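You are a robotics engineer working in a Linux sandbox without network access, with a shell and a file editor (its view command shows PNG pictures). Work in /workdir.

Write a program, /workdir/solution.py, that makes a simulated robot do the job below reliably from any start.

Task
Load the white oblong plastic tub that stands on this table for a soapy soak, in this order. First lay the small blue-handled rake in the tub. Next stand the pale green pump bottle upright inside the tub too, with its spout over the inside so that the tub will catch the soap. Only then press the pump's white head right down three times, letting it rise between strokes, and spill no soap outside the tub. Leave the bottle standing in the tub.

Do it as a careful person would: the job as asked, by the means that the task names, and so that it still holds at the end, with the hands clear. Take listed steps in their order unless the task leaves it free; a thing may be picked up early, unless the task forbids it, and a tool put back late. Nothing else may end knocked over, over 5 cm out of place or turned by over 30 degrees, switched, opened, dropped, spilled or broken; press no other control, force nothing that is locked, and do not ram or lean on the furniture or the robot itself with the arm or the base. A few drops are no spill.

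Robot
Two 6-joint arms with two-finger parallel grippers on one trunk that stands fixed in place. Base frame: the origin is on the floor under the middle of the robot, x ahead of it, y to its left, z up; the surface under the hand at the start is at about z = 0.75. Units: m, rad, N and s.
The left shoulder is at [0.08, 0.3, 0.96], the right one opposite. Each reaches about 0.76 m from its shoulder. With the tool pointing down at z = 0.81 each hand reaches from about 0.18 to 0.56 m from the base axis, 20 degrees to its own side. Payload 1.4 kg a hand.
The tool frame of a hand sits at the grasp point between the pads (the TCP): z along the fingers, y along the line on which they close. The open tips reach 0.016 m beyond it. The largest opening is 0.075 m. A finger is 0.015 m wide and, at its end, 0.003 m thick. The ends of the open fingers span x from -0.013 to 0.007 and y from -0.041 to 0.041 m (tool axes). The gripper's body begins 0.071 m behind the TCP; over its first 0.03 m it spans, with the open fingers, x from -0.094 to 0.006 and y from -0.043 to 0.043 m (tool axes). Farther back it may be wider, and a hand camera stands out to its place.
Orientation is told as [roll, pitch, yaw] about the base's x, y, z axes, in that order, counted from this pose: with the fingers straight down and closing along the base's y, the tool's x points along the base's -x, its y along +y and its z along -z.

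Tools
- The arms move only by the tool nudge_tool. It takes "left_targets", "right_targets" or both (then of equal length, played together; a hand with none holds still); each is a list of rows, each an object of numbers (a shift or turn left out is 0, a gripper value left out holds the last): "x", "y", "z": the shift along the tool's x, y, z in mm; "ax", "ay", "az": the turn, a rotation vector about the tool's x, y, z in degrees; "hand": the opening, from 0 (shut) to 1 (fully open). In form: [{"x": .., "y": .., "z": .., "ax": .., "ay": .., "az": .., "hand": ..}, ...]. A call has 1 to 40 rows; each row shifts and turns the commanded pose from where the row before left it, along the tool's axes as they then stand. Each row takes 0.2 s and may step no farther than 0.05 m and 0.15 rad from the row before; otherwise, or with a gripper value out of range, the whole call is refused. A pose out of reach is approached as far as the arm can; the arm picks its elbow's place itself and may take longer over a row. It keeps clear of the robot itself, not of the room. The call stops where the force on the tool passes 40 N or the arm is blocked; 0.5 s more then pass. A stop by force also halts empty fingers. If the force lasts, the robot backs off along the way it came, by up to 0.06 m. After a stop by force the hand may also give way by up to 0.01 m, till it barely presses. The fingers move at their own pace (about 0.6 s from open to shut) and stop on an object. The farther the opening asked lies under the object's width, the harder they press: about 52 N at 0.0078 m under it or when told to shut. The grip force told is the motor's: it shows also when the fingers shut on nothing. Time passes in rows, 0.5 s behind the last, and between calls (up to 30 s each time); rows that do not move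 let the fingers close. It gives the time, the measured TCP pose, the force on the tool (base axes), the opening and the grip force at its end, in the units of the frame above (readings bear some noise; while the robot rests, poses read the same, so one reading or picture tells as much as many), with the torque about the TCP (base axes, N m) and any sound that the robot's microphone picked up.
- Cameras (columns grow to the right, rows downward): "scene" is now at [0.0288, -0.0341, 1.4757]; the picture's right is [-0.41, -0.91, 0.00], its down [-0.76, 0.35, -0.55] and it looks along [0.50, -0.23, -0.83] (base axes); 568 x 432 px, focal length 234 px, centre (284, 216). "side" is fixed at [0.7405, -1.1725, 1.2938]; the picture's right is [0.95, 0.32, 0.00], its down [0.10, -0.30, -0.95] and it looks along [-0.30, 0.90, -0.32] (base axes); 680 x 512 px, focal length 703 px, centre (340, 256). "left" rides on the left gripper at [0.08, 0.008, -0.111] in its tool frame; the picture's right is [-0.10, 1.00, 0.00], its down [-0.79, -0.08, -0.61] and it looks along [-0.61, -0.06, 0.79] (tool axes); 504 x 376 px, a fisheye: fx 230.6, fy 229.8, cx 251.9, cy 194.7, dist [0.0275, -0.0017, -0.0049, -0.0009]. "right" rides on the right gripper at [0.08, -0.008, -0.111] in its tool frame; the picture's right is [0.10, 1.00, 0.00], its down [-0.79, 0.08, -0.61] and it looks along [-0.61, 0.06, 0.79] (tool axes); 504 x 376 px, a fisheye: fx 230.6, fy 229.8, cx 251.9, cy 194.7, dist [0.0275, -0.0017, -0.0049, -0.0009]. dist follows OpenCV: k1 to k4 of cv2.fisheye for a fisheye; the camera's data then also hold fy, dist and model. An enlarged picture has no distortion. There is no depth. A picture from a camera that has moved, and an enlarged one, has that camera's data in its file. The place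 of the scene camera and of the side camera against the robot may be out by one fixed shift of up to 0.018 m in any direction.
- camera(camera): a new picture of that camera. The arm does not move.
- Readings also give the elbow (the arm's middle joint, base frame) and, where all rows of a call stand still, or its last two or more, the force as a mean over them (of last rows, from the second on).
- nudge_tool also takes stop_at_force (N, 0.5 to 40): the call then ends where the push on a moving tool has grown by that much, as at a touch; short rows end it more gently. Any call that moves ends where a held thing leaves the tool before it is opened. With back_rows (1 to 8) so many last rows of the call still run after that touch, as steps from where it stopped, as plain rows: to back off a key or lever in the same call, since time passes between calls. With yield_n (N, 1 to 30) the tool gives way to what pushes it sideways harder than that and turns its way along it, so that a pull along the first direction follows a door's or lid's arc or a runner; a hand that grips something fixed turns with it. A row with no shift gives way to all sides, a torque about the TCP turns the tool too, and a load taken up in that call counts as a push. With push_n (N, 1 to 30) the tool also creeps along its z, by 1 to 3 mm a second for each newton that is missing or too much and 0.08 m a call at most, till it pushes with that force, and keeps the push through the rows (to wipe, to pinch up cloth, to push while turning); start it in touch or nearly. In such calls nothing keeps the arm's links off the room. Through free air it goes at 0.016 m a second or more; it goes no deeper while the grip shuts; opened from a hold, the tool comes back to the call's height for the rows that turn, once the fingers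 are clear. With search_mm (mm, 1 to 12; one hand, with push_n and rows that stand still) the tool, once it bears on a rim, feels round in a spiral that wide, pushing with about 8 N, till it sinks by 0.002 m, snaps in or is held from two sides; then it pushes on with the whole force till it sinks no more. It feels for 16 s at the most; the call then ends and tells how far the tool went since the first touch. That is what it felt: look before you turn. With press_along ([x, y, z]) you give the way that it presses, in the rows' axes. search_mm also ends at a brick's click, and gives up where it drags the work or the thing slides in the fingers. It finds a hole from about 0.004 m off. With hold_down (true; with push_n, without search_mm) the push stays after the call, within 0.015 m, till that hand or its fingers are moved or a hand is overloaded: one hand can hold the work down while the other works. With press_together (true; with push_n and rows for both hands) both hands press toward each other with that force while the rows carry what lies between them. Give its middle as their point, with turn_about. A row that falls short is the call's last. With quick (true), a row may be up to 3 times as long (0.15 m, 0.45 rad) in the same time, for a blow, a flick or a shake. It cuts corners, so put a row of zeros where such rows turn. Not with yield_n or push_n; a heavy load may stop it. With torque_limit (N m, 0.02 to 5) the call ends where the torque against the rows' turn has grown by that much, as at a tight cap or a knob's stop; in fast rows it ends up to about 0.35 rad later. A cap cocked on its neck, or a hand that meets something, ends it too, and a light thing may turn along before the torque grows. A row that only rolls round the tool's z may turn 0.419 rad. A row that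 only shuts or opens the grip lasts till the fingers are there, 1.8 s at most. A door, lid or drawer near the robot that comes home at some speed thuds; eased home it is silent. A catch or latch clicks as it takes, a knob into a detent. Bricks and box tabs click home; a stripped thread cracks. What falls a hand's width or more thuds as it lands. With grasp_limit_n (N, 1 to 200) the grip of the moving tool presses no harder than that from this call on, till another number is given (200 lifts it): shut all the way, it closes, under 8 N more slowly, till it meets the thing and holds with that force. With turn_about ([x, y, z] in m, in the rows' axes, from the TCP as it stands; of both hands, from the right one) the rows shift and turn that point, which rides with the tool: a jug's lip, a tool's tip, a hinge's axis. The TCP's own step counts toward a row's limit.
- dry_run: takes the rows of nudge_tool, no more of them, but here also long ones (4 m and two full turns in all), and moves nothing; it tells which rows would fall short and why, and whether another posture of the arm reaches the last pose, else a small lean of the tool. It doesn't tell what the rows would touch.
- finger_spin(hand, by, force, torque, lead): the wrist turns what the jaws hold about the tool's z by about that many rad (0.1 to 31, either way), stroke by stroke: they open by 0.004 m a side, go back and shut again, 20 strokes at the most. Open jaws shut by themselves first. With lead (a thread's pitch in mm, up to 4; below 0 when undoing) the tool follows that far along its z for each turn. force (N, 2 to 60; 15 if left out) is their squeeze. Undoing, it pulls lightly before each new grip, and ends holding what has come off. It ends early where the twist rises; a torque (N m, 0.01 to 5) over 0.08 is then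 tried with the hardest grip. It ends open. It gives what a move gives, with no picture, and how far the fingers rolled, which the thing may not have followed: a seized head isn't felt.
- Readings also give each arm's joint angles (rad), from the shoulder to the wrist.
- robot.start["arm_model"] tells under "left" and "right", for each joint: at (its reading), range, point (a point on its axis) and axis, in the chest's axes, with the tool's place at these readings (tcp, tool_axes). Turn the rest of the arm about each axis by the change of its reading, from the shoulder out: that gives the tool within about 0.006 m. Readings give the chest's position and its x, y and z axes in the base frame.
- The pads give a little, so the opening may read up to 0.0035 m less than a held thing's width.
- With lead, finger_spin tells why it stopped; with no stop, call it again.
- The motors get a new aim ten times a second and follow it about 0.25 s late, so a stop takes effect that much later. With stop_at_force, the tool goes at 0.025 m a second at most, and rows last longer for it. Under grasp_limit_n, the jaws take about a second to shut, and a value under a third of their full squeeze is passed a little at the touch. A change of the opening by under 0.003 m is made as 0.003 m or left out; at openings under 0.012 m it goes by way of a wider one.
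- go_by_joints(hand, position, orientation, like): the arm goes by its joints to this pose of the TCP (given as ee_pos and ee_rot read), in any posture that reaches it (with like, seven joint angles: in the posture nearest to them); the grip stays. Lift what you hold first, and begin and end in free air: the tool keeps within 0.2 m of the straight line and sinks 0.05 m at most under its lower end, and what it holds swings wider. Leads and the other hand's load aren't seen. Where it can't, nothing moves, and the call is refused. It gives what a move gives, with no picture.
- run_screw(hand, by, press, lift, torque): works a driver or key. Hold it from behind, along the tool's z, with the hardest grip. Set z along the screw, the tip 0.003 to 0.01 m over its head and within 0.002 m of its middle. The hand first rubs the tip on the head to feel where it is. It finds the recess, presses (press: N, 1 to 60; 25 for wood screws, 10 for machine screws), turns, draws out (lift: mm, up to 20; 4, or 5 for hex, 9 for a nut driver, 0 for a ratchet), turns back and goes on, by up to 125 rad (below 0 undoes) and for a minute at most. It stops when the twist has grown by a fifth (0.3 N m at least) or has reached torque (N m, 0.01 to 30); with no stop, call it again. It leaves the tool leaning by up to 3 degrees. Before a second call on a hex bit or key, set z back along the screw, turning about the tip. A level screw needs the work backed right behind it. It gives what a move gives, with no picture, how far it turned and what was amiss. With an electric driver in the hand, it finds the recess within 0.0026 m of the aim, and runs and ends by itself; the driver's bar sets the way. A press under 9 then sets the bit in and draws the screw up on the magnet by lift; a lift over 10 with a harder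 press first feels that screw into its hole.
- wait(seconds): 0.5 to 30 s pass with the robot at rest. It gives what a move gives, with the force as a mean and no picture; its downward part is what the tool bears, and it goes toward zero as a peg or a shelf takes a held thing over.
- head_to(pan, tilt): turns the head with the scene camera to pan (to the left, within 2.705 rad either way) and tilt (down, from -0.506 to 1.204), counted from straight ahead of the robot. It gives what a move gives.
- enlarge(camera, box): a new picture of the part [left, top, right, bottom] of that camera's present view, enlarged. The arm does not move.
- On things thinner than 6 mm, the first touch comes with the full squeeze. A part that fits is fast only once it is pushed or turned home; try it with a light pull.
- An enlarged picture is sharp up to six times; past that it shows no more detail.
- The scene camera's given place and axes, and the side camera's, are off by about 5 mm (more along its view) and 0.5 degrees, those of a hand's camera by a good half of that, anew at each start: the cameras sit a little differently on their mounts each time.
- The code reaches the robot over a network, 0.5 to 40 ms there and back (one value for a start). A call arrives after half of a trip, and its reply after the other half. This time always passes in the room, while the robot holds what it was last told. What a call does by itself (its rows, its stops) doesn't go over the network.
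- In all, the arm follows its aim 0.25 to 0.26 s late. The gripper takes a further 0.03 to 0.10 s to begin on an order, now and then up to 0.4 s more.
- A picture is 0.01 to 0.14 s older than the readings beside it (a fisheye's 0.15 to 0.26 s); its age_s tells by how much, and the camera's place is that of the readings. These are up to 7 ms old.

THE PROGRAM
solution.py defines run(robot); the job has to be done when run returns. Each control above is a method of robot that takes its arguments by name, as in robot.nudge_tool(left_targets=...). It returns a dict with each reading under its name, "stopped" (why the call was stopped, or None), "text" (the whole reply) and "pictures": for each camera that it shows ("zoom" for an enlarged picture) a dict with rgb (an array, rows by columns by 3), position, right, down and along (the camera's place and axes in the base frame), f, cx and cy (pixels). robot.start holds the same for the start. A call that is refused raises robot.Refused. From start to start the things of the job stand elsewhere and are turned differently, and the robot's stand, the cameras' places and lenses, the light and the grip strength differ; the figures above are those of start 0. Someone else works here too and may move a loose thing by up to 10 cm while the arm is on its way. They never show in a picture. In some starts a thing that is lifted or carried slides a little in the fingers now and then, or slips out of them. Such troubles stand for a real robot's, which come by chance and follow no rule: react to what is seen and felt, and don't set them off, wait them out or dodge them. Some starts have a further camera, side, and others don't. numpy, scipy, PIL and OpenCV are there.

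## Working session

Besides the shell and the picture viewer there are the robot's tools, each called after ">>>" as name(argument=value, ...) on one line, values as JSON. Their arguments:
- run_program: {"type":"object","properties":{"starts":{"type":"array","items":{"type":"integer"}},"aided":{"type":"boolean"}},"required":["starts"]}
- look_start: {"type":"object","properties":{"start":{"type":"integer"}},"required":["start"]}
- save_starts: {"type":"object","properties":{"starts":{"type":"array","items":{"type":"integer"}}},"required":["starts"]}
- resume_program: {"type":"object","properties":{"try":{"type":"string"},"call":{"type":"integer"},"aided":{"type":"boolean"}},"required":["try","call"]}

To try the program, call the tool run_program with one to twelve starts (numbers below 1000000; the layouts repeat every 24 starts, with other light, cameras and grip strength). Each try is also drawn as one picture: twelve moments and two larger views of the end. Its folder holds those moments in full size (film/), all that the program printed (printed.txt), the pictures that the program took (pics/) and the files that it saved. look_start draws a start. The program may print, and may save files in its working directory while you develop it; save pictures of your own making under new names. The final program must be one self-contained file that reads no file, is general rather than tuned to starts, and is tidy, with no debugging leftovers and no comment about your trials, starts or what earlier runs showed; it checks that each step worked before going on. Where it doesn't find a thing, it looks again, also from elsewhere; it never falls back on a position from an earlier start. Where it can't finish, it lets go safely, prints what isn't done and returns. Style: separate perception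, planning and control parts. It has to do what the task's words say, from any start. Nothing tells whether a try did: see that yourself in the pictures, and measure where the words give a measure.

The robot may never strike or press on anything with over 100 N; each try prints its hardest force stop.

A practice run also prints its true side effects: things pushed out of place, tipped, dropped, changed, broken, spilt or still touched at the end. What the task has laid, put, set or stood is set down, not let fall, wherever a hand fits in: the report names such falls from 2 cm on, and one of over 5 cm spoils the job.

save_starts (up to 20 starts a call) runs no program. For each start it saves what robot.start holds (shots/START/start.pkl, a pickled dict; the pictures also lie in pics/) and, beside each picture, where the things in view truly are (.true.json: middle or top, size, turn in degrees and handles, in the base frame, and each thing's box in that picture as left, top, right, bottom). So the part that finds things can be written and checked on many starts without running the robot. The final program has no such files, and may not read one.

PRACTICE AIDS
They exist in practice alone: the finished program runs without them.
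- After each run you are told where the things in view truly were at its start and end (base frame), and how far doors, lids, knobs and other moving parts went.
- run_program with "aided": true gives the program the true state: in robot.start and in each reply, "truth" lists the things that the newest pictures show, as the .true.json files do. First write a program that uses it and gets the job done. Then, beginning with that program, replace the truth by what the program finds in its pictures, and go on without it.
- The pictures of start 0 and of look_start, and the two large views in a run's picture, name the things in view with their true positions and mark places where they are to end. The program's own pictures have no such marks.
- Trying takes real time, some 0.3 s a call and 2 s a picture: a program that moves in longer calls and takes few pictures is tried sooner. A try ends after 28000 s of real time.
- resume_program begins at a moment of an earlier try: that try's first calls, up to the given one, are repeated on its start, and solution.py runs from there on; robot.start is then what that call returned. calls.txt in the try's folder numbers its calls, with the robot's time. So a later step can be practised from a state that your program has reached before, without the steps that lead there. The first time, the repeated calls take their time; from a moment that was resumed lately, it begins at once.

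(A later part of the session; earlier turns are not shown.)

```bash
cd /workdir && cat src/c_planning.py
```

```text
# ======================================================================================
# Planning
# ======================================================================================

SHAPES = {"tub": Tub, "rake": Rake, "bottle": Bottle}
HAND_OVER_COST = 2.0
LIFT = 0.04
OVER_RIM = Tub.HEIGHT + 0.025


def shortfall(value, least, enough):
    """A cost: 0 where the value is enough, 1 at the least that will do, and infinite below."""
    return np.where(value < least, np.inf, np.clip((enough - value) / (enough - least), 0, 1) ** 2)


def margins(arm, tool):
    """The spare reach, the room to the joints' limits, and the distance from the shoulder."""
    spare, angles, _, _ = arm.solve(tool)
    room = np.minimum(angles - Arm.LIMITS[:, 0], Arm.LIMITS[:, 1] - angles).min(-1)
    return spare, room, np.linalg.norm((tool.pos - arm.base)[..., :2], axis=-1)


def strain(arm, tool):
    spare, room, radius = margins(arm, tool)
    return shortfall(spare, 0.008, 0.045) + shortfall(room, 0.06, 0.3) + shortfall(radius, 0.2, 0.25)


class Obstacles:
    """The things of a scene, but for those that are left out, and the robot's beam."""

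    def __init__(self, scene, *left_out):
        self.bodies = [(SHAPES[name], pose) for name, pose in scene.items() if name not in left_out]
        self.bodies.append((Beam, Pose()))

    def clearance(self, poses, probes, arm=None):
        """For each pose, the least distance to an obstacle from the balls it carries, or the arm."""
        points, radii = poses.place(probes[:, :3]), probes[:, 3]
        if arm is not None:
            points = np.concatenate([points, arm.motors(poses)], -2)
            radii = np.append(radii, np.full(3, Arm.MOTOR_RADIUS))
        radii = np.broadcast_to(radii, points.shape[:-1])
        distance = np.full(radii.shape, 0.05)
        for shape, pose in self.bodies:
            low = points[..., 2] - radii < pose.pos[2] + shape.HEIGHT + 0.05
            if shape is Beam:
                low &= points[..., 0] < 0.25
            distance[low] = np.minimum(distance[low],
                                       shape.distance(pose.local(points[low])) - radii[low])
        return distance.min(-1)


@dataclass
class Handling:
    """How a thing is gripped and let go."""
    name: str
    width: float
    opening: float  # The fingers' gap on the way to it.
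    release: float  # Their gap on the way from it.
    weight: float
    slack: float  # It counts as set down if it comes to rest no higher than this over its place.
    grasps: Pose  # Tool poses in its frame.
    backs: np.ndarray  # For each grasp, the shift that leads away from it.
    costs: np.ndarray

    @property
    def shape(self):
        return SHAPES[self.name]


def rake_handling():
    """Across the middle of the handle, from straight above."""
    heading, lean = grid([0, np.pi], np.radians([-20, -10, 0, 10, 20, 30]))
    rot = tool_turn(heading, lean)
    tips = (rot @ np.insert(Hand.BLADE[:2], 1, 0, axis=1).T)[:, 2].min(1)
    grasps = Pose(np.multiply.outer(0.004 - tips, UP) - Hand.TIP * rot[:, :, 2] * [1, 1, 0], rot)
    return Handling("rake", width=2 * Rake.HALF[1], opening=0.05, release=0.036, weight=0.2,
                    slack=0.015, grasps=grasps, backs=np.tile(0.085 * UP, (len(lean), 1)),
                    costs=np.square(lean / 0.42))


def bottle_handling():
    """By the collar, with the spout running out between the fingers."""
    heading, lean = grid(np.radians([*range(-40, 41, 10), *range(150, 211, 10)]),
                         np.radians([0, 10, 20, 28, 35, 42, 50]))
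    grasps = Pose(0.129 * UP, tool_turn(heading, lean)) @ Pose([0.005, 0.0, 0.0])

    def clearance(gap, distance):
        return distance(grasps.place(Hand.surface(gap))).min(-1)

    costs = (shortfall(clearance(Hand.OPENING, Bottle.distance), 0.001, 0.005) / 2
             + shortfall(clearance(2 * Bottle.NECK, Bottle.spout_distance), 0.0005, 0.006)
             + np.square(lean / 0.7) + 2 * np.square(np.sin(heading)))
    costs += 3 * HAND_OVER_COST * (lean > 0.65)  # The hand's camera then sees little of the table.
    keep = np.isfinite(costs)
    return Handling("bottle", width=2 * Bottle.NECK, opening=Hand.OPENING, release=0.065, weight=3.0,
                    slack=0.007, grasps=grasps[keep], backs=-0.08 * grasps.rot[keep, :, 2],
                    costs=costs[keep])


def grasp_cost(arm, handling, grasp, back, places, lifts, gap, obstacles):
    """What it costs to take the thing from each place, or to leave it there, in this grasp."""
    tool, standoff = places @ grasp, places @ grasp.shifted(back)
    cost = np.maximum.reduce([strain(arm, pose) for pose in
                              (tool, standoff, tool.shifted(np.multiply.outer(lifts, UP)))])
    within = np.isfinite(cost)
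    probes = Hand.probes(gap)
    tallest = max(shape.HEIGHT for shape, _ in obstacles.bodies[:-1])
    probes = probes[(grasp.place(probes[:, :3])[:, 2] < tallest + 0.02) | (probes[:, 3] > 0)]
    clearance = np.minimum(obstacles.clearance(tool[within], probes, arm),
                           obstacles.clearance(standoff[within], probes, arm))
    cost[within] += 2 * shortfall(clearance, 0.004, 0.02)
    return cost


def press_poses(arm, bottles):
    """For each bottle, tool poses that put the lowest corner of the fingertips on the pump."""
    tops = (bottles @ Pose(Bottle.TOP * UP)).pos
    bearing = np.arctan2(*(tops - arm.base)[:, 1::-1].T)
    leans = np.radians([11, 16, 22, 30, 38])
    rot = tool_turn(bearing[:, None], leans)
    tools = Pose(tops[:, None], rot) @ Pose([-Hand.BLADE[0, 0], 0.0, -Hand.TIP])
    cost = np.maximum(strain(arm, tools), strain(arm, tools.shifted(0.03 * UP)))
    return tools, cost + np.square((leans - leans[0]) / 0.3)


def room_in_tub(shape, local):
    return -box_distance(local.place(shape.FOOTPRINT)[..., :2], Tub.FLOOR_HALF, 0.012).max(-1)


def nozzle_inside(local):
    return Tub.inside(local.place(Bottle.NOZZLE[None]))[..., 0]


def tub_places(shape, tub):
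    """Places on the tub's floor, with their costs."""
    x, y, yaw = grid(np.linspace(-0.096, 0.096, 17), np.linspace(-0.04, 0.04, 7),
                     np.radians(np.arange(0, 360, 12)))
    local = Pose.level(x, y, Tub.FLOOR, yaw)
    cost = shortfall(room_in_tub(shape, local), 0.008, 0.02)
    if shape is Bottle:
        cost += 2 * shortfall(nozzle_inside(local), 0.032, 0.06)
    keep = np.isfinite(cost)
    return tub @ local[keep], cost[keep]


def table_places(handling, scene, table):
    """Bare places on the table, at which a thing may change hands or grasps, with their costs."""
    x, y, yaw = grid(np.arange(0.27, 0.5, 0.025), np.arange(-0.3, 0.31, 0.03),
                     np.radians(np.arange(0, 360, 20)))
    places = Pose.level(x, y, TABLE_Z, yaw)
    cost = shortfall(table.room_at(places.place(handling.shape.FOOTPRINT)).min(-1), 0.008, 0.05)
    clearance = Obstacles(scene, handling.name).clearance(places, at_height(handling.shape.PROBES, 0))
    cost += shortfall(clearance, 0.015, 0.05)
    keep = np.isfinite(cost) & (Tub.inside(scene["tub"].local(places.pos)) < 0)
    return places[keep], cost[keep]


def apart_cost(rakes, bottles):
    """For each pair of places (rake, bottle), the cost of their nearness."""
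    points = rakes.place(Rake.FOOTPRINT)
    gaps = [box_distance(bottles[k].local(points)[..., :2], Bottle.HALF[:2], Bottle.CORNER).min(-1)
            for k in range(len(bottles))]
    return shortfall(np.reshape(gaps, (len(bottles), len(rakes))).T, 0.008, 0.025)


def bottle_goals(scene, arms):
    places, cost = tub_places(Bottle, scene["tub"])
    return places, cost + 2 * np.min([press_poses(arm, places)[1].min(-1) for arm in arms], 0)


def goals_for(name, scene, arms):
    """Where in the tub the thing may go. The rake leaves the bottle a good place."""
    bottles, bottle_cost = bottle_goals(scene, arms)
    if name == "bottle":
        return bottles, bottle_cost + apart_cost(scene["rake"][None], bottles)[0]
    rakes, rake_cost = tub_places(Rake, scene["tub"])
    if lies_in(scene["tub"], scene["bottle"].pos):
        return rakes, rake_cost + apart_cost(rakes, scene["bottle"][None])[:, 0]
    handling, obstacles = bottle_handling(), Obstacles(scene, "rake", "bottle")
    bottle_cost += np.min([
        cost + grasp_cost(arm, handling, handling.grasps[k], handling.backs[k], bottles, OVER_RIM,
                          handling.release, obstacles)
        for arm in arms for k, cost in enumerate(handling.costs)], 0)
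    good = np.argsort(bottle_cost)[:240:3]
    return rakes, rake_cost + (apart_cost(rakes, bottles[good]) + bottle_cost[good]).min(1)


def bottle_in_between(scene):
    """Whether the bottle may hinder a hand that brings the rake to the tub."""
    rake, tub = scene["rake"].pos, scene["tub"]
    return not lies_in(tub, rake) and rod_distance(scene["bottle"].pos, rake, tub.pos, 0.16) < 0


class Transfer:
    """The cheapest way of a thing into the tub, if need be by way of places on the table."""

    def __init__(self, handling, scene, table, arms):
        self.handling, self.scene, self.arms = handling, scene, arms
        self.obstacles = Obstacles(scene, handling.name)
        goals, goal_cost = goals_for(handling.name, scene, arms)
        keep = np.isfinite(goal_cost)
        stops, stop_cost = table_places(handling, scene, table)
        self.places = Pose.joined(goals[keep], stops)
        at_stop = np.arange(len(self.places)) >= keep.sum()
        self.lifts = np.where(at_stop, LIFT, OVER_RIM)
        self.costs = self._grasp_costs(self.places, self.lifts, handling.release)
        self.remaining = np.concatenate([goal_cost[keep], np.full(len(stops), np.inf)])
        for _ in range(2):
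            regrasp = (self.costs[..., at_stop] + self._onward()[..., None]).min((0, 1))
            self.remaining[at_stop] = HAND_OVER_COST + stop_cost + regrasp

    def _grasp_costs(self, places, lifts, gap):
        handling = self.handling
        return np.array([[cost / 2 + grasp_cost(arm, handling, handling.grasps[k], handling.backs[k],
                                                places, lifts, gap, self.obstacles)
                          for k, cost in enumerate(handling.costs)] for arm in self.arms])

    def _onward(self):
        """For each arm and grasp, the cost from the thing in the hand to the thing in the tub."""
        return (self.costs + self.remaining).min(-1, initial=np.inf)

    def best_grasp(self, tools):
        """The numbers of the arm and the grasp that cost least of those with a way to them, or None."""
        handling, thing = self.handling, self.scene[self.handling.name]
        cost = self._grasp_costs(thing[None], LIFT, handling.opening)[..., 0] + self._onward()
        for index in np.argsort(cost, axis=None)[:np.isfinite(cost).sum()]:
            arm, k = np.unravel_index(index, cost.shape)
            if route(self.arms[arm], tools[arm], thing @ handling.grasps[k].shifted(handling.backs[k]),
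                     Hand.probes(handling.opening), Obstacles(self.scene)) is not None:
                note("plan", handling.name, cost[arm, k], arm, k, show(handling.grasps[k]))  #DBG
                return arm, k
        return None

    def best_places(self, arm, grasp, back):
        """For a thing that is held, the places and the lifts over them, from the best one on."""
        cost = self.remaining + grasp_cost(arm, self.handling, grasp, back, self.places, self.lifts,
                                           self.handling.release, self.obstacles)
        order = np.argsort(cost)[:np.isfinite(cost).sum()]
        return self.places[order], self.lifts[order]


def route(arm, start, end, probes, obstacles):
    """Tool poses from start to end: up, round the shoulder, and down. None if there is no way."""
    first, last = arm.polar(start), arm.polar(end)
    pulls = [0.0, 0.04, 0.09, 0.16]
    rise, pull_first, pull_last, sloping = grid([0.0, 0.03, 0.06, 0.1, 0.15, 0.19], pulls, pulls,
                                                [False, True])
    corners = np.tile([first, first, last, last], (len(rise), 1, 1))
    corners[~sloping, 1:3, 2] = max(first[2], last[2])
    corners[:, 1:3, 2] += rise[:, None]
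    corners[:, 1:3, 1] -= np.stack([pull_first, pull_last], -1)
    ways = arm.from_polar(np.concatenate([np.linspace(corners[:, k], corners[:, k + 1], count, axis=1)
                                          for k, count in enumerate((9, 26, 9))], 1))
    length = ways[:, 1:].distance(ways[:, :-1]).sum(1)
    cost = 3 * length + 3 * sloping
    for value, least, enough in zip(margins(arm, ways), (0.004, 0.03, 0.19), (0.02, 0.15, 0.24)):
        at_ends = np.minimum(value[:, 0], value[:, -1])
        cost += shortfall(value.min(1), np.minimum(least, at_ends - least / 2), enough) / 2
    within = np.isfinite(cost)
    if not within.any():
        return None
    ways, cost = ways[within], cost[within]
    clearance = obstacles.clearance(ways, probes, arm)
    wanted = np.minimum.reduce([np.full(clearance.shape, 0.04),
                                clearance[:, :1] + 0.15 * ways.distance(start),
                                clearance[:, -1:] + 0.15 * ways.distance(end)])
    cost += 60 * (wanted - clearance).max(1)
    cost[(clearance < np.minimum(wanted / 2, wanted - 0.003)).any(1)] = np.inf
    return ways[cost.argmin()] if np.isfinite(cost.min()) else None


def first_leg(way, longest):
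    """The part of a way up to the next look, which comes at the latest shortly before its end."""
    gone = np.concatenate([[0], np.cumsum(way[1:].distance(way[:-1]))])
    if gone[-1] < 0.18:
        return way
    return way[:np.searchsorted(gone, min(longest, gone[-1] - 0.11)) + 1]


def aside(arm, shape, thing, grasp, table):
    """Tool poses that hold a thing over the arm's own end of the table, those with room first."""
    bearing, radius = grid([0.5, 0.6, 0.35], [0.40, 0.37, 0.43, 0.34])
    tool = Pose([*thing.pos[:2], TABLE_Z + OVER_RIM], thing.rot) @ grasp
    values = np.tile(arm.polar(tool), (len(radius), 1))
    values[:, 0], values[:, 1] = bearing * arm.sign, radius
    tools = arm.from_polar(values)
    room = table.room_at((tools @ grasp.inverse()).place(shape.FOOTPRINT)).min(-1)
    return tools[np.argsort(-np.minimum(room, 0.03), kind="stable")]


def lookouts(arm):
    """Tool poses from which the hand's camera sees the table from above."""
    return arm.from_polar(np.array([[bearing * arm.sign, 0.37, 0.97, 0.0, 0.0, -0.15, 0.0]
                                    for bearing in (0.1, -0.35, -0.75)]))
```

```bash
cd /workdir && cat src/e_job.py
```

```text
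# ======================================================================================
# Keeping track of the things
# ======================================================================================

class World:
    """The map of the table, and the poses of the things that rest on it."""

    def __init__(self, head):
        self.head, self.table, self.scene, self.certainty = head, None, {}, {}

    def in_tub(self, name):
        return name in self.scene and lies_in(self.scene.get("tub"), self.scene[name].pos)

    def _put_tub(self, pose):
        """Notes the tub's pose. What lies in it goes with it."""
        pose = Pose.level(*pose.pos[:2], TABLE_Z, pose.yaw)
        if "tub" in self.scene:
            pose = same_way_round(pose, self.scene["tub"])
            for name in [name for name in ("rake", "bottle") if self.in_tub(name)]:
                self.scene[name] = pose @ self.scene["tub"].inverse() @ self.scene[name]
        self.scene["tub"] = pose

    def sighted(self, name, pose, view):
        """Notes a thing's pose. The way it points is weighed over the views since it last moved."""
        if name == "tub":
            return self._put_tub(pose)
        known, certainty = self.scene.get(name), 0.0
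        if known is not None:
            pose = same_way_round(pose, known)
            if known.distance(pose) < 0.02 and known.angle(pose) < 0.3:
                certainty = self.certainty[name]
        note("    way", name, show(pose), round(certainty, 2), round(way_evidence(name, view, pose, self.scene["tub"]), 2))  #DBG
        certainty += way_evidence(name, view, pose, self.scene["tub"])
        self.scene[name] = pose if certainty >= 0 else half_turned(pose)
        self.certainty[name] = min(abs(certainty), 4.0)

    def _clear(self, view, name):
        """The view without the bottle, which may hide a part of the named thing."""
        if name == "bottle" or "bottle" not in self.scene:
            return view
        return view.without(self.scene["bottle"].place(Bottle.HULL))

    def _find_tub(self):
        """Views of the table and the tub in them, from the first way of facing that shows it."""
        for pan in (0.0, 0.3, -0.3):
            self.head.face(pan)
            whole = self.head.look()
            halves = [self.head.zoom(np.array([0.42, y, TABLE_Z]), 0.26) for y in (0.2, -0.17)]
            tub = find_tub(halves, LEVEL)
            if tub is not None:
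                return [whole, *halves], tub.pose
        raise Upset("the tub is not in sight")

    def survey(self, names, remap):
        """Finds the tub and the named things with the head. Returns the names of those missing."""
        views, tub = self._find_tub()
        close = self.head.zoom(tub.pos + 0.04 * UP, 0.18)
        tub = fit_outline(tub_edges, [close], tub, LEVEL).pose
        if self.table is None:
            self.head.raised = TABLE_Z - tub.pos[2]
            close, *views = [view.seen_from(view.pose.shifted(self.head.raised * UP))
                             for view in (close, *views)]
        tub = fit_outline(tub_edges, [close], Pose.level(*tub.pos[:2], TABLE_Z, tub.yaw)).pose
        self._put_tub(tub)
        if remap:
            self.table = TableMap(views)
        missing = []
        for name in names:
            fit = best_fit([FINDERS[name](self._clear(half, name), tub) for half in views[1:]], 0.5)
            if fit is None:
                missing.append(name)
                keep("missing " + name, views[1], None); keep("missing " + name, views[2], None)  #DBG
                continue
            close = self._clear(self.head.zoom(fit.pose.pos + SHAPES[name].HEIGHT / 2 * UP, 0.13), name)
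            fit = refit(name, close, fit.pose, tub)
            if name in self.scene:
                unmoved = fit_outline(EDGES[name], [close], self.scene[name], tub=tub)
                fit = best_fit([unmoved], fit.share - CLEARLY_BETTER) or fit
            keep("survey " + name, close, fit)  #DBG
            self.sighted(name, fit.pose, close)
        note("survey", {k: show(v) for k, v in self.scene.items()}, "missing", missing)  #DBG
        return missing

    def compare(self, view, located, needed):
        """Refits the needed thing in a hand's view, and makes sure that no other one has moved."""
        for name in sorted(self.scene, key=lambda name: name != "tub"):
            known, tub = self.scene[name], self.scene["tub"]
            clear = self._clear(view, name)
            if name == needed:
                fit = refit(name, clear, known, tub)
            else:
                fit = fit_outline(EDGES[name], [clear], known, tub=tub)
            note("  refit" if name == needed else "    other", name, show(fit.pose), round(fit.share, 2), len(fit.edges.points), (1000 * (fit.pose.pos - known.pos)).round(1))  #DBG
            if name == needed or fit.share < 0.5: keep("refit " + name, clear, fit)  #DBG
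            if fit.share >= 0.5:
                if name == needed:
                    self.sighted(name, fit.pose, clear)
                    if located and fit.pose.distance(known) > 0.025:
                        raise Upset(f"the {name} has moved")
                    if self.scene[name].angle(known) > 0.35:
                        raise Upset(f"the {name} points another way")
                continue
            if name == needed or located and len(fit.edges.points) > 30:
                found = FINDERS[name](clear, tub)
                note("    sought", name, found and (show(found.pose), round(found.share, 2)))  #DBG
                if found and found.share > 0.6 and found.pose.distance(known) > 0.025:
                    self.sighted(name, found.pose, clear)
                    raise Upset(f"the {name} has moved")
            if name == needed:
                raise Upset(f"the {name} is not where it was")


class Load:
    """A thing in a hand."""

    def __init__(self, limb, handling, thing, back):
        self.limb, self.handling, self.back = limb, handling, back
        self.name, self.shape = handling.name, handling.shape
        self.grasp = self.first_grasp = thing.inverse() @ limb.tool
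        self.seen, self.balks = True, 0

    @property
    def pose(self):
        return self.limb.tool @ self.grasp.inverse()

    @property
    def gone(self):
        return self.limb.gap < 0.004

    @property
    def loose(self):
        return not self.seen or self.grasp.distance(self.first_grasp) > 0.012

    def hangs_over(self, place):
        return self.seen and self.pose.pos[2] - place.pos[2] > self.handling.slack

    def refit(self, view, tub):
        if self.name == "rake":
            fit = fit_held_rake(view, self.limb.tool @ self.first_grasp.inverse(), tub)
        else:
            fit = fit_held_bottle(view, self.pose, tub)
        self.seen = fit is not None
        note("  held", fit and (show(fit.pose), round(fit.share, 2), len(fit.edges.points), (twist_between(self.pose, fit.pose) * [1000, 1000, 1000, 57, 57, 57]).round(1)), "gap", self.limb.gap)  #DBG
        keep("held", view, fit)  #DBG
        if self.seen:
            self.grasp = fit.pose.inverse() @ self.limb.tool


# ======================================================================================
# The job
# ======================================================================================

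class Job:
    ROUNDS = 24
    STROKES = 3

    def __init__(self, robot):
        self.rig = Rig(robot)
        self.limbs = [Limb(self.rig, side) for side in SIDES]
        self.arms = [limb.arm for limb in self.limbs]
        self.world = World(Head(self.rig))
        self.scene = self.world.scene
        self.handlings = {"rake": rake_handling(), "bottle": bottle_handling()}
        self.load = None
        self.lifted, self.set_down = [], set()
        self.strokes = 0

    # ---- What is done

    def rake_laid(self):
        return "rake" in self.set_down and self.world.in_tub("rake")

    def bottle_stood(self):
        return ("bottle" in self.set_down and self.world.in_tub("bottle")
                and nozzle_inside(self.scene["tub"].inverse() @ self.scene["bottle"]) > 0.018)

    def steps_left(self):
        done = {"lay the rake in the tub": self.rake_laid(),
                "stand the bottle in the tub": self.bottle_stood(),
                f"press the pump ({self.strokes} of 3 strokes made)": self.strokes == self.STROKES}
        return [step for step in done if not done[step]]

    # ---- Moving and looking

    def loaded(self, limb):
        return self.load is not None and self.load.limb is limb

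    def way_to(self, limb, target):
        probes = Hand.probes(limb.gap)
        if self.loaded(limb):
            probes = np.concatenate([probes, at_height(self.load.grasp.local(self.load.shape.PROBES), 0)])
        return route(limb.arm, limb.tool, target, probes, Obstacles(self.scene))

    def follow(self, limb, way):
        limb.follow(way, 0.02 if self.loaded(limb) else limb.BRISK)

    def check_grip(self):
        if self.load is not None and self.load.gone:
            name, self.load.limb.weight, self.load = self.load.name, 0.0, None
            raise Upset(f"the {name} has slipped out of the fingers")

    def watch(self, limb, needed=None):
        """Looks with the hand's camera at what it carries and at the things that rest."""
        self.check_grip()
        if self.loaded(limb):
            view, located = limb.look(self.world.table, self.load.pose.place(self.load.shape.HULL))
            self.load.refit(view, self.scene["tub"])
            view = view.without(self.load.pose.place(self.load.shape.HULL))
        else:
            view, located = limb.look(self.world.table)
        self.world.compare(view, located, needed)

    def go(self, limb, goal, needed):
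        """Leads the hand round the things to goal(), and looks about after each leg of the way."""
        for _ in range(8):
            way = self.way_to(limb, goal())
            if way is None:
                raise Upset(f"the {limb.side} hand finds no way")
            leg = first_leg(way, 0.2 if self.loaded(limb) else np.inf)
            self.follow(limb, leg)
            if len(leg) == len(way):
                return self.watch(limb, needed)
            self.watch(limb)
        raise Upset(f"the {limb.side} hand does not arrive")

    def park(self, limb):
        """Takes the hand out of the head's view. What it holds stays upright and over the table."""
        load, targets = self.load, [limb.rest]
        if self.loaded(limb):
            targets = aside(limb.arm, load.shape, load.pose, load.grasp, self.world.table)
        for _ in range(3):
            for target in targets:
                if limb.tool.distance(target) < 0.04:
                    return
                way = self.way_to(limb, target)
                if way is not None:
                    return self.follow(limb, way)
            limb.straight(limb.tool.shifted(0.04 * UP))
        raise Stuck(f"the {limb.side} hand finds no way back")

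    def search(self, name):
        """Looks for a thing from above with the free hands. Tells whether one has found it."""
        for limb in [limb for limb in self.limbs if not self.loaded(limb)]:
            for target in lookouts(limb.arm):
                way = self.way_to(limb, target)
                if way is None:
                    continue
                self.follow(limb, way)
                view, _ = limb.look(self.world.table)
                fit = FINDERS[name](view, self.scene["tub"])
                keep("search " + name, view, fit)  #DBG
                if fit is not None:
                    self.world.sighted(name, fit.pose, view)
                    return True
            self.park(limb)
        return False

    def survey(self):
        """Clears the view and finds all the things that rest."""
        self.rig.wait(0.5)
        self.check_grip()
        for limb in self.limbs:
            self.park(limb)
        names = [name for name in ("bottle", "rake") if self.load is None or name != self.load.name]
        for name in self.world.survey(names, remap=self.load is None):
            if name == "rake" and self.rake_laid():
                continue  # The tub's wall or the bottle hides it from the head.
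            self.scene.pop(name, None)
            if not self.search(name):
                raise Stuck(f"the {name} is nowhere to be seen")
            for limb in self.limbs:
                self.park(limb)

    # ---- Moving things

    def pick(self, limb, handling, grasp, back):
        name = handling.name

        def short_of_grasp(share):
            return self.scene[name] @ grasp.shifted(share * back)

        limb.set_gap(handling.opening)
        self.go(limb, lambda: short_of_grasp(1.0), name)
        limb.straight(short_of_grasp(1.0))
        limb.straight(short_of_grasp(0.4))
        self.watch(limb, name)
        limb.settle(short_of_grasp(0.0), stop_at_force=20)
        note("at grasp", show(short_of_grasp(0.0).inverse() @ limb.tool))  #DBG
        limb.set_gap(0.0)
        if abs(limb.gap - handling.width) > 0.005:
            limb.set_gap(handling.opening)
            limb.straight(short_of_grasp(1.0))
            raise Upset(f"the fingers have missed the {name}")
        origin = self.scene.pop(name)
        self.lifted.append(name)
        self.set_down.discard(name)
        self.load, limb.weight = Load(limb, handling, origin, back), handling.weight
        limb.straight(limb.tool.shifted((LIFT + 0.005) * UP))
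        self.watch(limb)
        if self.load.loose:
            self.lower(origin)
            raise Upset(f"the {name} has slid in the fingers")

    def lower(self, place):
        """Sets the load down on a place that is right under it, lets go and backs off."""
        load, limb = self.load, self.load.limb
        if load.pose.pos[2] - place.pos[2] > 0.06:
            limb.straight(place.shifted(0.045 * UP) @ load.grasp)
            self.watch(limb)
        limb.feel_down(place @ load.grasp)
        note("down", show(load.pose), "for", show(place), limb.force)  #DBG
        if load.hangs_over(place):
            self.watch(limb)
            if load.hangs_over(place):
                load.balks += 1
                limb.straight(limb.tool.shifted(0.03 * UP))
                raise Upset(f"something is under the {load.name}")
        self.check_grip()
        self.scene[load.name] = Pose.level(*load.pose.pos[:2], place.pos[2], load.pose.yaw)
        limb.weight, self.load = 0.0, None
        limb.set_gap(load.handling.release)
        limb.straight(self.scene[load.name] @ load.grasp.shifted(load.back))
        if self.world.in_tub(load.name):
            self.set_down.add(load.name)
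        self.watch(limb, load.name)

    def deliver(self, transfer):
        """Carries the load to the best place that it can reach, and sets it down."""
        load, limb = self.load, self.load.limb
        if load.balks >= 2 or load.name == "bottle" and not self.rake_laid():
            return self.put_aside()
        places, lifts = transfer.best_places(limb.arm, load.grasp, load.back)
        for place, lift in zip(places[:20], lifts):
            if self.way_to(limb, place.shifted(lift * UP) @ load.grasp) is not None:
                break
        else:
            return self.put_aside()
        note("place", show(place), lift)  #DBG
        into_tub = lies_in(self.scene["tub"], place.pos)
        local = self.scene["tub"].inverse() @ place

        def over_place(height):
            return (self.scene["tub"] @ local if into_tub else place).shifted(height * UP)

        self.go(limb, lambda: over_place(lift) @ load.grasp, "tub" if into_tub else None)
        limb.settle(over_place(lift) @ load.grasp, 0.005)
        self.lower(over_place(0.0))

    def put_aside(self):
        """Sets the load down on the table, out of the way."""
        self.park(self.load.limb)
        pose = self.load.pose
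        self.lower(Pose([*pose.pos[:2], TABLE_Z], pose.rot))

    def move(self, name):
        """Takes the thing into the tub, or to a place from where that is within reach."""
        handling = self.handlings[name]
        transfer = Transfer(handling, self.scene, self.world.table, self.arms)
        if self.load is None:
            choice = transfer.best_grasp([limb.tool for limb in self.limbs])
            hindered = choice is None or self.lifted.count(name) >= 2
            if name == "rake" and hindered and bottle_in_between(self.scene):
                print("The bottle is in the rake's way, and is put aside first.")
                return self.move("bottle")
            if choice is None:
                return self.leave(name)
            arm, k = choice
            self.pick(self.limbs[arm], handling, handling.grasps[k], handling.backs[k])
        self.deliver(transfer)

    def leave(self, name):
        """A thing that no hand can take will do only if it has slipped into the tub."""
        if name in self.set_down or not self.world.in_tub(name):
            raise Stuck(f"no hand can bring the {name} to its place")
        print(f"The {name} is left where it has come to rest in the tub.")
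        self.set_down.add(name)

    # ---- Pumping

    def pump(self):
        costs = np.array([press_poses(arm, self.scene["bottle"][None])[1][0] for arm in self.arms])
        arm, k = np.unravel_index(costs.argmin(), costs.shape)
        if not np.isfinite(costs.min()):
            self.set_down.discard("bottle")
            raise Upset("the pump is out of reach")
        limb = self.limbs[arm]

        def over_pump(height):
            return press_poses(limb.arm, self.scene["bottle"][None])[0][0, k].shifted(height * UP)

        limb.set_gap(0.0)
        self.go(limb, lambda: over_pump(0.03), "bottle")
        while self.strokes < self.STROKES:
            for _ in range(3):
                limb.settle(over_pump(0.012), 0.003)
                self.watch(limb, "bottle")
                if limb.tool.distance(over_pump(0.012)) < 0.005:
                    break
            if not self.bottle_stood():
                raise Upset("the spout is not over the tub")
            pressed = limb.press(over_pump(0.0), Bottle.STROKE) > Bottle.STROKE / 3
            self.strokes += int(pressed)
            self.rig.picture(limb.side)  #DBG
            limb.straight(over_pump(0.015))
            if not pressed:
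                raise Upset("the pump has not made a stroke")
            self.rig.wait(1.0)
        limb.straight(over_pump(0.035))

    # ---- The whole job

    def work(self):
        for limb in self.limbs:
            limb.straight(limb.tool.shifted(0.09 * UP), limb.BRISK)
        for _ in range(self.ROUNDS):
            try:
                self.survey()
                if self.load is not None:
                    self.move(self.load.name)
                elif not self.rake_laid():
                    self.move("rake")
                elif not self.bottle_stood():
                    self.move("bottle")
                elif self.strokes < self.STROKES:
                    self.pump()
                else:
                    return
            except Upset as upset:
                note("UPSET", upset)  #DBG
                print(f"Looking again: {upset}.")
        raise Stuck("too much has gone amiss")

    def let_go(self):
        """Sets down what a hand still holds, and takes the hands away."""
        with contextlib.suppress(Upset, Stuck):
            if self.load is not None:
                self.put_aside()
        for limb in self.limbs:
            with contextlib.suppress(Upset, Stuck):
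                self.park(limb)


def run(robot):
    job = Job(robot)
    try:
        job.work()
        print("Done: rake and bottle are in the tub, and the pump was pressed three times.")
    except Exception as reason:  # Whatever ends the job, the hands let go safely.
        import traceback; note("EXC", traceback.format_exc())  #DBG
        job.let_go()
        print(f"Stopped: {reason}. Not done: {'; '.join(job.steps_left()) or 'the last check'}.")
    finally:  #DBG
        dump()  #DBG
```

```bash
cd /workdir && cat src/d_control.py && cat src/z_setup.py && cat t21.py
```

```text
# ======================================================================================
# Control
# ======================================================================================

class Upset(Exception):
    """Things are not as planned. The job goes on from a new survey."""


class Stuck(Exception):
    """The job cannot be finished."""


class Rig:
    """The robot and its newest readings."""

    def __init__(self, robot):
        self.robot, self.readings = robot, dict(robot.start)

    def call(self, control, **arguments):
        try:
            reply = getattr(self.robot, control)(**arguments)
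        except self.robot.Refused as refusal:
            raise Upset(f"{control} was refused: {refusal}") from None
        self.readings.update(reply)
        trace("call", control, arguments, reply)  #DBG
        return reply

    def wait(self, seconds):
        self.call("wait", seconds=seconds)

    def picture(self, camera):
        return View(self.call("camera", camera=camera)["pictures"][camera])


class Head:
    """The head camera, whose frame is that of the map."""

    def __init__(self, rig):
        self.rig, self.pan, self.whole, self.raised = rig, None, None, 0.0

    def _corrected(self, view):
        return view.seen_from(view.pose.shifted(self.raised * UP))

    def face(self, pan):
        if pan != self.pan:
            self.rig.call("head_to", pan=pan, tilt=1.05)
            self.rig.wait(0.5)
            self.pan = pan

    def look(self):
        self.whole = self._corrected(self.rig.picture("scene"))
        return self.whole

    def zoom(self, point, radius):
        """An enlarged view of what lies within this distance of a point."""
        size = np.array(self.whole.grey.shape[::-1])
        half = np.minimum(radius / self.whole.pixel_size(point) * np.array([4 / 3, 1]), size / 2 - 2)
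        centre = np.clip(self.whole.project(point), half + 1, size - half - 1)
        box = [int(v) for v in (*(centre - half), *(centre + half))]
        reply = self.rig.call("enlarge", camera="scene", box=box)
        return self._corrected(View(reply["pictures"]["zoom"]))


class Limb:
    """One arm with its gripper and camera. Poses are in the frame of the map."""
    BRISK, GENTLE, CREEP = 0.03, 0.015, 0.005

    def __init__(self, rig, side):
        self.rig, self.side, self.arm = rig, side, Arm(side)
        self.aim, self.weight, self.doubt = self.read, 0.0, 0.03
        self.rest = Pose([0.28, 0.52 * self.arm.sign, 0.98], tool_turn(0.8 * self.arm.sign, 0.2))

    def _reading(self, name):
        return self.rig.readings[f"{self.side}_{name}"]

    @property
    def read(self):
        rot = Rotation.from_euler("xyz", self._reading("ee_rot")).as_matrix() @ FINGERS_DOWN
        return Pose(self._reading("ee_pos"), rot)

    @property
    def tool(self):
        return self.arm.as_true(self.read)

    @property
    def gap(self):
        return self._reading("finger_gap")

    @property
    def force(self):
        return np.array(self._reading("wrist_force"))

    def _send(self, rows, **options):
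        for first in range(0, len(rows), 40):
            reply = self.rig.call("nudge_tool", **{f"{self.side}_targets": rows[first:first + 40]},
                                  **options)
            if reply["stopped"]:
                self.aim = self.read
                raise Upset(f"the {self.side} arm was stopped: {reply['stopped']}")

    def _command(self, aims, step, **options):
        """Leads the commanded pose through the aims in even steps."""
        aims = Pose.joined(self.aim[None], aims)
        progress = np.concatenate([[0], np.cumsum(np.maximum.reduce([
            aims[1:].distance(aims[:-1]) / step, aims[1:].angle(aims[:-1]) / min(0.13, 6 * step),
            np.full(len(aims) - 1, 1e-6)]))])
        at = np.interp(np.linspace(0, progress[-1], int(np.ceil(progress[-1])) + 1), progress,
                       np.arange(len(aims)))
        index = np.minimum(at.astype(int), len(aims) - 2)
        poses = [aims[k].towards(aims[k + 1], share) for k, share in zip(index, at - index)]
        twists = [twist_between(a, b) * np.repeat([1000, 180 / np.pi], 3)
                  for a, b in zip(poses, poses[1:])]
        self.aim = aims[-1]
        self._send([dict(zip(("x", "y", "z", "ax", "ay", "az"), map(float, twist)))
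                    for twist in (*twists, np.zeros(6))], **options)

    def straight(self, target, step=GENTLE, push=0.0, **options):
        """Goes to the target, and pushes down there with that force."""
        self._command(self.arm.braced(target, push - self.weight)[None], step, **options)

    def settle(self, target, tolerance=0.0025, **options):
        """Goes to the target. The joints' friction stops them short, so the rest is added."""
        self.straight(target, **options)
        for _ in range(3):
            tool = self.tool
            if self.force[2] > 4.0:  # Something bears the tips, which are to stay just clear of it.
                target = Pose([*target.pos[:2], tool.pos[2] + 0.003], target.rot)
            if tool.distance(target) < tolerance and tool.angle(target) < 8 * tolerance:
                break
            self._command((self.aim @ tool.inverse() @ target)[None], self.GENTLE)

    def _check_aim(self):
        """In free air the tool rests near its aim. Where it doesn't, the robot has changed the aim."""
        resting = self.arm.braced(self.tool, -self.weight)
        if self.aim.distance(resting) > 0.014 or self.aim.angle(resting) > 0.055:
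            note("  resync", (1000 * (self.aim.pos - resting.pos)).round(1), np.degrees(self.aim.angle(resting)).round(1))  #DBG
            self.aim = resting

    def follow(self, way, step=BRISK):
        self._check_aim()
        self._command(self.arm.braced(way[1:], -self.weight), step)

    def feel_down(self, target):
        """Sinks along the upright through the target till something bears the tool, and eases off."""
        height, aside, least_lag = self.tool.pos[2], np.zeros(3), np.inf
        while height > target.pos[2] - 0.035:
            height -= np.clip((height - target.pos[2]) / 2, 0.005, 0.02)
            self.straight(Pose([*target.pos[:2], height], target.rot).shifted(aside), self.CREEP)
            miss, lag = target.pos - self.tool.pos, self.tool.pos[2] - height
            least_lag = min(least_lag, max(lag, 0.002))  # Friction alone keeps it this far behind.
            note("    sink", (1000 * miss).round(1), round(1000 * lag, 1), self.force)  #DBG
            if lag - least_lag > (0.007 if miss[2] > -0.008 else 0.016):
                self._command(self.aim.shifted((lag - least_lag) * UP)[None], self.CREEP)
                break
            if lag - least_lag < 0.004:
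                aside += 0.6 * miss * [1, 1, 0]

    def press(self, top, stroke):
        """Touches a button's top and pushes harder till it goes no deeper. Returns its travel."""
        self.straight(top, self.CREEP, 2.0)
        touch, travel = self.tool.pos[2], 0.0
        note("touch", (1000 * (self.tool.pos - top.pos)).round(1), self.force)  #DBG
        with contextlib.suppress(Upset):  # The robot itself may end a push that goes no deeper.
            for push in (15.0, 20.0, 23.0):
                self.straight(top.shifted(-stroke * UP), self.CREEP, push)
                note("press", push, (1000 * (self.tool.pos - top.pos)).round(1), self.force)  #DBG
                if self.tool.distance(top) > stroke + 0.022:
                    return 0.0
                before, travel = travel, touch - self.tool.pos[2]
                if travel - before < 0.003:
                    break
        return travel

    def set_gap(self, gap):
        self._send([{"hand": float(gap / Hand.OPENING)}, {"x": 0.0}])

    def look(self, table, *hidden):
        """A view of the hand's camera, and whether it has found itself and calibrated the arm."""
        self._check_aim()
        view = self.rig.picture(self.side)
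        view.hide_hand(self.read, self.gap)
        mount = self.read.inverse() @ view.pose
        camera = table.locate(view.seen_from(self.tool @ mount).without(*hidden), self.doubt)
        if camera is not None:
            self.arm.calibrate(self.read, camera @ mount.inverse())
            self.doubt = 0.02
        note("look", self.side, camera is not None, getattr(table, "debug", None), "tool", show(self.tool))  #DBG
        note("  error", (1000 * self.arm.error.pos).round(1), np.degrees(turn_vector(self.arm.error.rot)).round(1))  #DBG
        return view.seen_from(self.tool @ mount), camera is not None


# test set-up (development only): the robot first puts the bottle at an awkward place
_run, _table_places = run, table_places
class _Proxy:
    def __init__(self, robot, start): self._robot, self.start = robot, start
    def __getattr__(self, k): return getattr(self._robot, k)
def _awkward(job):
    scene, rng = job.scene, np.random.default_rng(int(job.scene["tub"].pos[0] * 1e7))
    n = 500
    if scene["bottle"].pos[0] > 0.478 and scene["rake"].distance(scene["bottle"]) > 0.155 and job.world.table.room_at(np.array([0.285, 0.2, 0])) < 0.001:
        P = Pose.level(rng.uniform(0.57, 0.595, n), rng.uniform(-0.03, 0.06, n), TABLE_Z, rng.choice([-1, 1], n) * rng.uniform(1.2, 1.9, n))
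        ok = np.ones(n, bool)
    else:
        a, r = rng.uniform(0, 2 * np.pi, n), rng.uniform(0.06, 0.11, n)
        P = Pose.level(scene["rake"].pos[0] + r * np.cos(a), scene["rake"].pos[1] + r * np.sin(a), TABLE_Z, rng.uniform(-np.pi, np.pi, n))
        ok = job.world.table.room_at(P.place(Bottle.FOOTPRINT) - [0, 0, 0]).min(-1) > 0.004
        h = job.handlings["rake"]
        for i in np.flatnonzero(ok):
            o = Obstacles({**scene, "bottle": P[i]}, "rake")
            ok[i] = not any(np.isfinite(grasp_cost(arm, h, h.grasps[k], h.backs[k], scene["rake"][None], LIFT, h.opening, o))[0] for arm in job.arms for k in range(len(h.costs)))
    ok &= Obstacles(scene, "bottle").clearance(P, at_height(Bottle.PROBES, 0)) > 0.012
    note("HOOK candidates", ok.sum())
    return P[ok], rng.uniform(0, 3, ok.sum())
def run(robot):
    global table_places
    job = Job(robot)
    for limb in job.limbs: limb.straight(limb.tool.shifted(0.09 * UP), limb.BRISK)
    try:
        job.survey()
        places, cost = _awkward(job)
        table_places = lambda *a: (places, cost)
        handling = job.handlings["bottle"]
        t = Transfer(handling, job.scene, job.world.table, job.arms)
        table_places = _table_places
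        t.remaining = np.concatenate([np.full((t.lifts > LIFT).sum(), np.inf), cost])
        arm, k = t.best_grasp([limb.tool for limb in job.limbs])
        job.pick(job.limbs[arm], handling, handling.grasps[k], handling.backs[k])
        job.rake_laid = lambda: True
        job.deliver(t)
    except Exception as e:
        table_places = _table_places
        note("HOOK set-up failed", repr(e))
    job.let_go()
    note("HOOK set-up done", {k: show(v) for k, v in job.scene.items()})
    _run(_Proxy(robot, job.rig.readings))
from t6 import *
from multiprocessing import Pool
def layouts():
    out=[]
    for s in range(24):
        T=truth_of(s); sp=[t for t in T if t['name']=='sponge'][0]['centre']; off=np.array([sp[0]-0.6,sp[1]-0.4,0]).round(2)
        out.append((off,{k:tr(T,n).shifted(-off) for k,n in(('tub',TB),('rake',RK),('bottle',BT))},FakeTable(T).front-off[0]))
    return out
LAY=layouts()
class Tab:
    def __init__(s,front): s.front=front
    tub=None
    def room_at(s,p): return FakeTable.room_at(s,p) if s.tub is None else np.minimum(FakeTable.room_at(s,p),np.maximum(-Tub.inside((p-s.tub.pos)@s.tub.rot),0))
REST=[Pose([0.28,0.52*a.sign,0.98],tool_turn(0.8*a.sign,0.2)) for a in arms]
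def apart(scene,m=0.012):
    t=scene['tub']
    for n in('rake','bottle'):
        if box_distance(t.local(scene[n].place(SHAPES[n].FOOTPRINT))[:,:2],Tub.HALF,Tub.CORNER).min()<m: return False
    return box_distance(scene['bottle'].local(scene['rake'].place(Rake.FOOTPRINT))[:,:2],Bottle.HALF[:2]).min()>m
def on(scene,front):
    tubfp=at_height(rounded_outline(Tub.FLOOR_HALF,0.012,0.03)[0],0)
    return all(scene[n].place(fp)[:,0].min()>front-0.005 for n,fp in(('tub',tubfp),('rake',Rake.FOOTPRINT),('bottle',Bottle.FOOTPRINT)))
def sample(rng,mover):
    while True:
        off=np.array([*rng.choice([-0.05,0,0.05],2),0]); front=LAY[0][2]+off[0]
        scene={}
        for n in('tub','rake','bottle'):
            p=LAY[rng.integers(24)][1][n].pos+off+[*rng.normal(0,0.012,2),0]
            scene[n]=Pose.level(p[0],p[1],TABLE_Z,rng.uniform(-np.pi,np.pi))
        if not(apart(scene,0.03) and on(scene,front)): continue
        if mover:
            n=rng.choice(list(scene)); a=rng.uniform(0,2*np.pi); r=rng.uniform(0.04,0.1)
            scene[n]=scene[n].shifted([r*np.cos(a),r*np.sin(a),0])
            if not(apart(scene) and on(scene,front)): continue
        return scene,Tab(front)
def play(arg):
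    seed,mover=arg
    scene,table=sample(np.random.default_rng(seed),mover) if mover<2 else ({k:v.shifted(LAY[seed][0]) for k,v in LAY[seed][1].items()},Tab(LAY[seed][2]+LAY[seed][0][0])); d=' '.join(f'{k[0]}{ps(v)[:-6]})' for k,v in scene.items()); o=''
    laid=False; picks=0
    for rnd in range(9):
        def mv(h):
            nonlocal o,laid,picks
            X=Transfer(h,scene,table,arms)
            ch=X.best_grasp(REST)
            if h.name=='rake' and (ch is None or picks>=2) and bottle_in_between(scene): o+=' ROOM'; return mv(H[1])
            if ch is None: return f'FAIL noplan {h.name}'
            a,k=ch; picks+=h.name=='rake'
            P,Ls=X.best_places(arms[a],h.grasps[k],h.backs[k])
            st=(scene[h.name]@h.grasps[k]).shifted(0.035*UP);pr=np.concatenate([Hand.probes(h.width),at_height(h.grasps[k].local(h.shape.PROBES),0)])
            for i in range(min(20,len(P)) if laid or h.name=='rake' else 0):
                if route(arms[a],st,(P[i]@h.grasps[k]).shifted(Ls[i]*UP),pr,X.obstacles) is not None: break
            else:
                table.tub=scene['tub']; o+=' aside'
                for t in aside(arms[a],h.shape,scene[h.name],h.grasps[k],table):
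                    if route(arms[a],st,t,pr,X.obstacles) is not None: break
                else: return f'FAIL noway aside {h.name}'
                P=(t@h.grasps[k].inverse()).shifted(-OVER_RIM*UP)[None];Ls=[0];i=0
            r=h.grasps.rot[k]; scene[h.name]=P[i]; o+=f" {h.name[0]}{'LR'[a]}{np.degrees(np.arctan2(-r[0,1],r[1,1])):.0f}/{np.degrees(np.arccos(min(1,-r[2,2]))):.0f}"
            if route(arms[a],P[i]@h.grasps[k].shifted(h.backs[k]),REST[a],Hand.probes(h.release),Obstacles(scene)) is None: o+=' nopark'
            if Ls[i]>LIFT:
                if h.name=='bottle': return 'done'
                laid=True
        r=mv(H[int(laid)])
        if r=='done': break
        if r: return r,seed,d,o
    else: return 'FAIL hops',seed,d,o
    pc=np.array([press_poses(a,scene['bottle'][None])[1][0] for a in arms]); a,k=np.unravel_index(pc.argmin(),pc.shape)
    if route(arms[a],REST[a],press_poses(arms[a],scene['bottle'][None])[0][0,k].shifted(0.03*UP),Hand.probes(0),Obstacles(scene)) is None: return 'FAIL noway pump',seed,d,o
    return 'ok',seed,d,o
if __name__=='__main__':
    mover=int(sys.argv[1]); seeds=eval(sys.argv[2])
    if 0:
        for n in('tub','rake','bottle'):
            P=np.array([l[1][n].pos for l in LAY]); print(n,P.min(0).round(3),P.max(0).round(3))
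        print('front',LAY[0][2],set(tuple(l[0][:2]) for l in LAY).__len__())
    with Pool(2) as p: R=p.map(play,[(s,mover) for s in seeds],1)
    for r in R:
        if r[0]!='ok' or len(seeds)<25 or any(k in r[3] for k in('nopark','ROOM','aside')): print(*r)
    print(sum(r[0]=='ok' for r in R),'of',len(R),'hops',np.bincount([len(r[3].split()) for r in R]))
```

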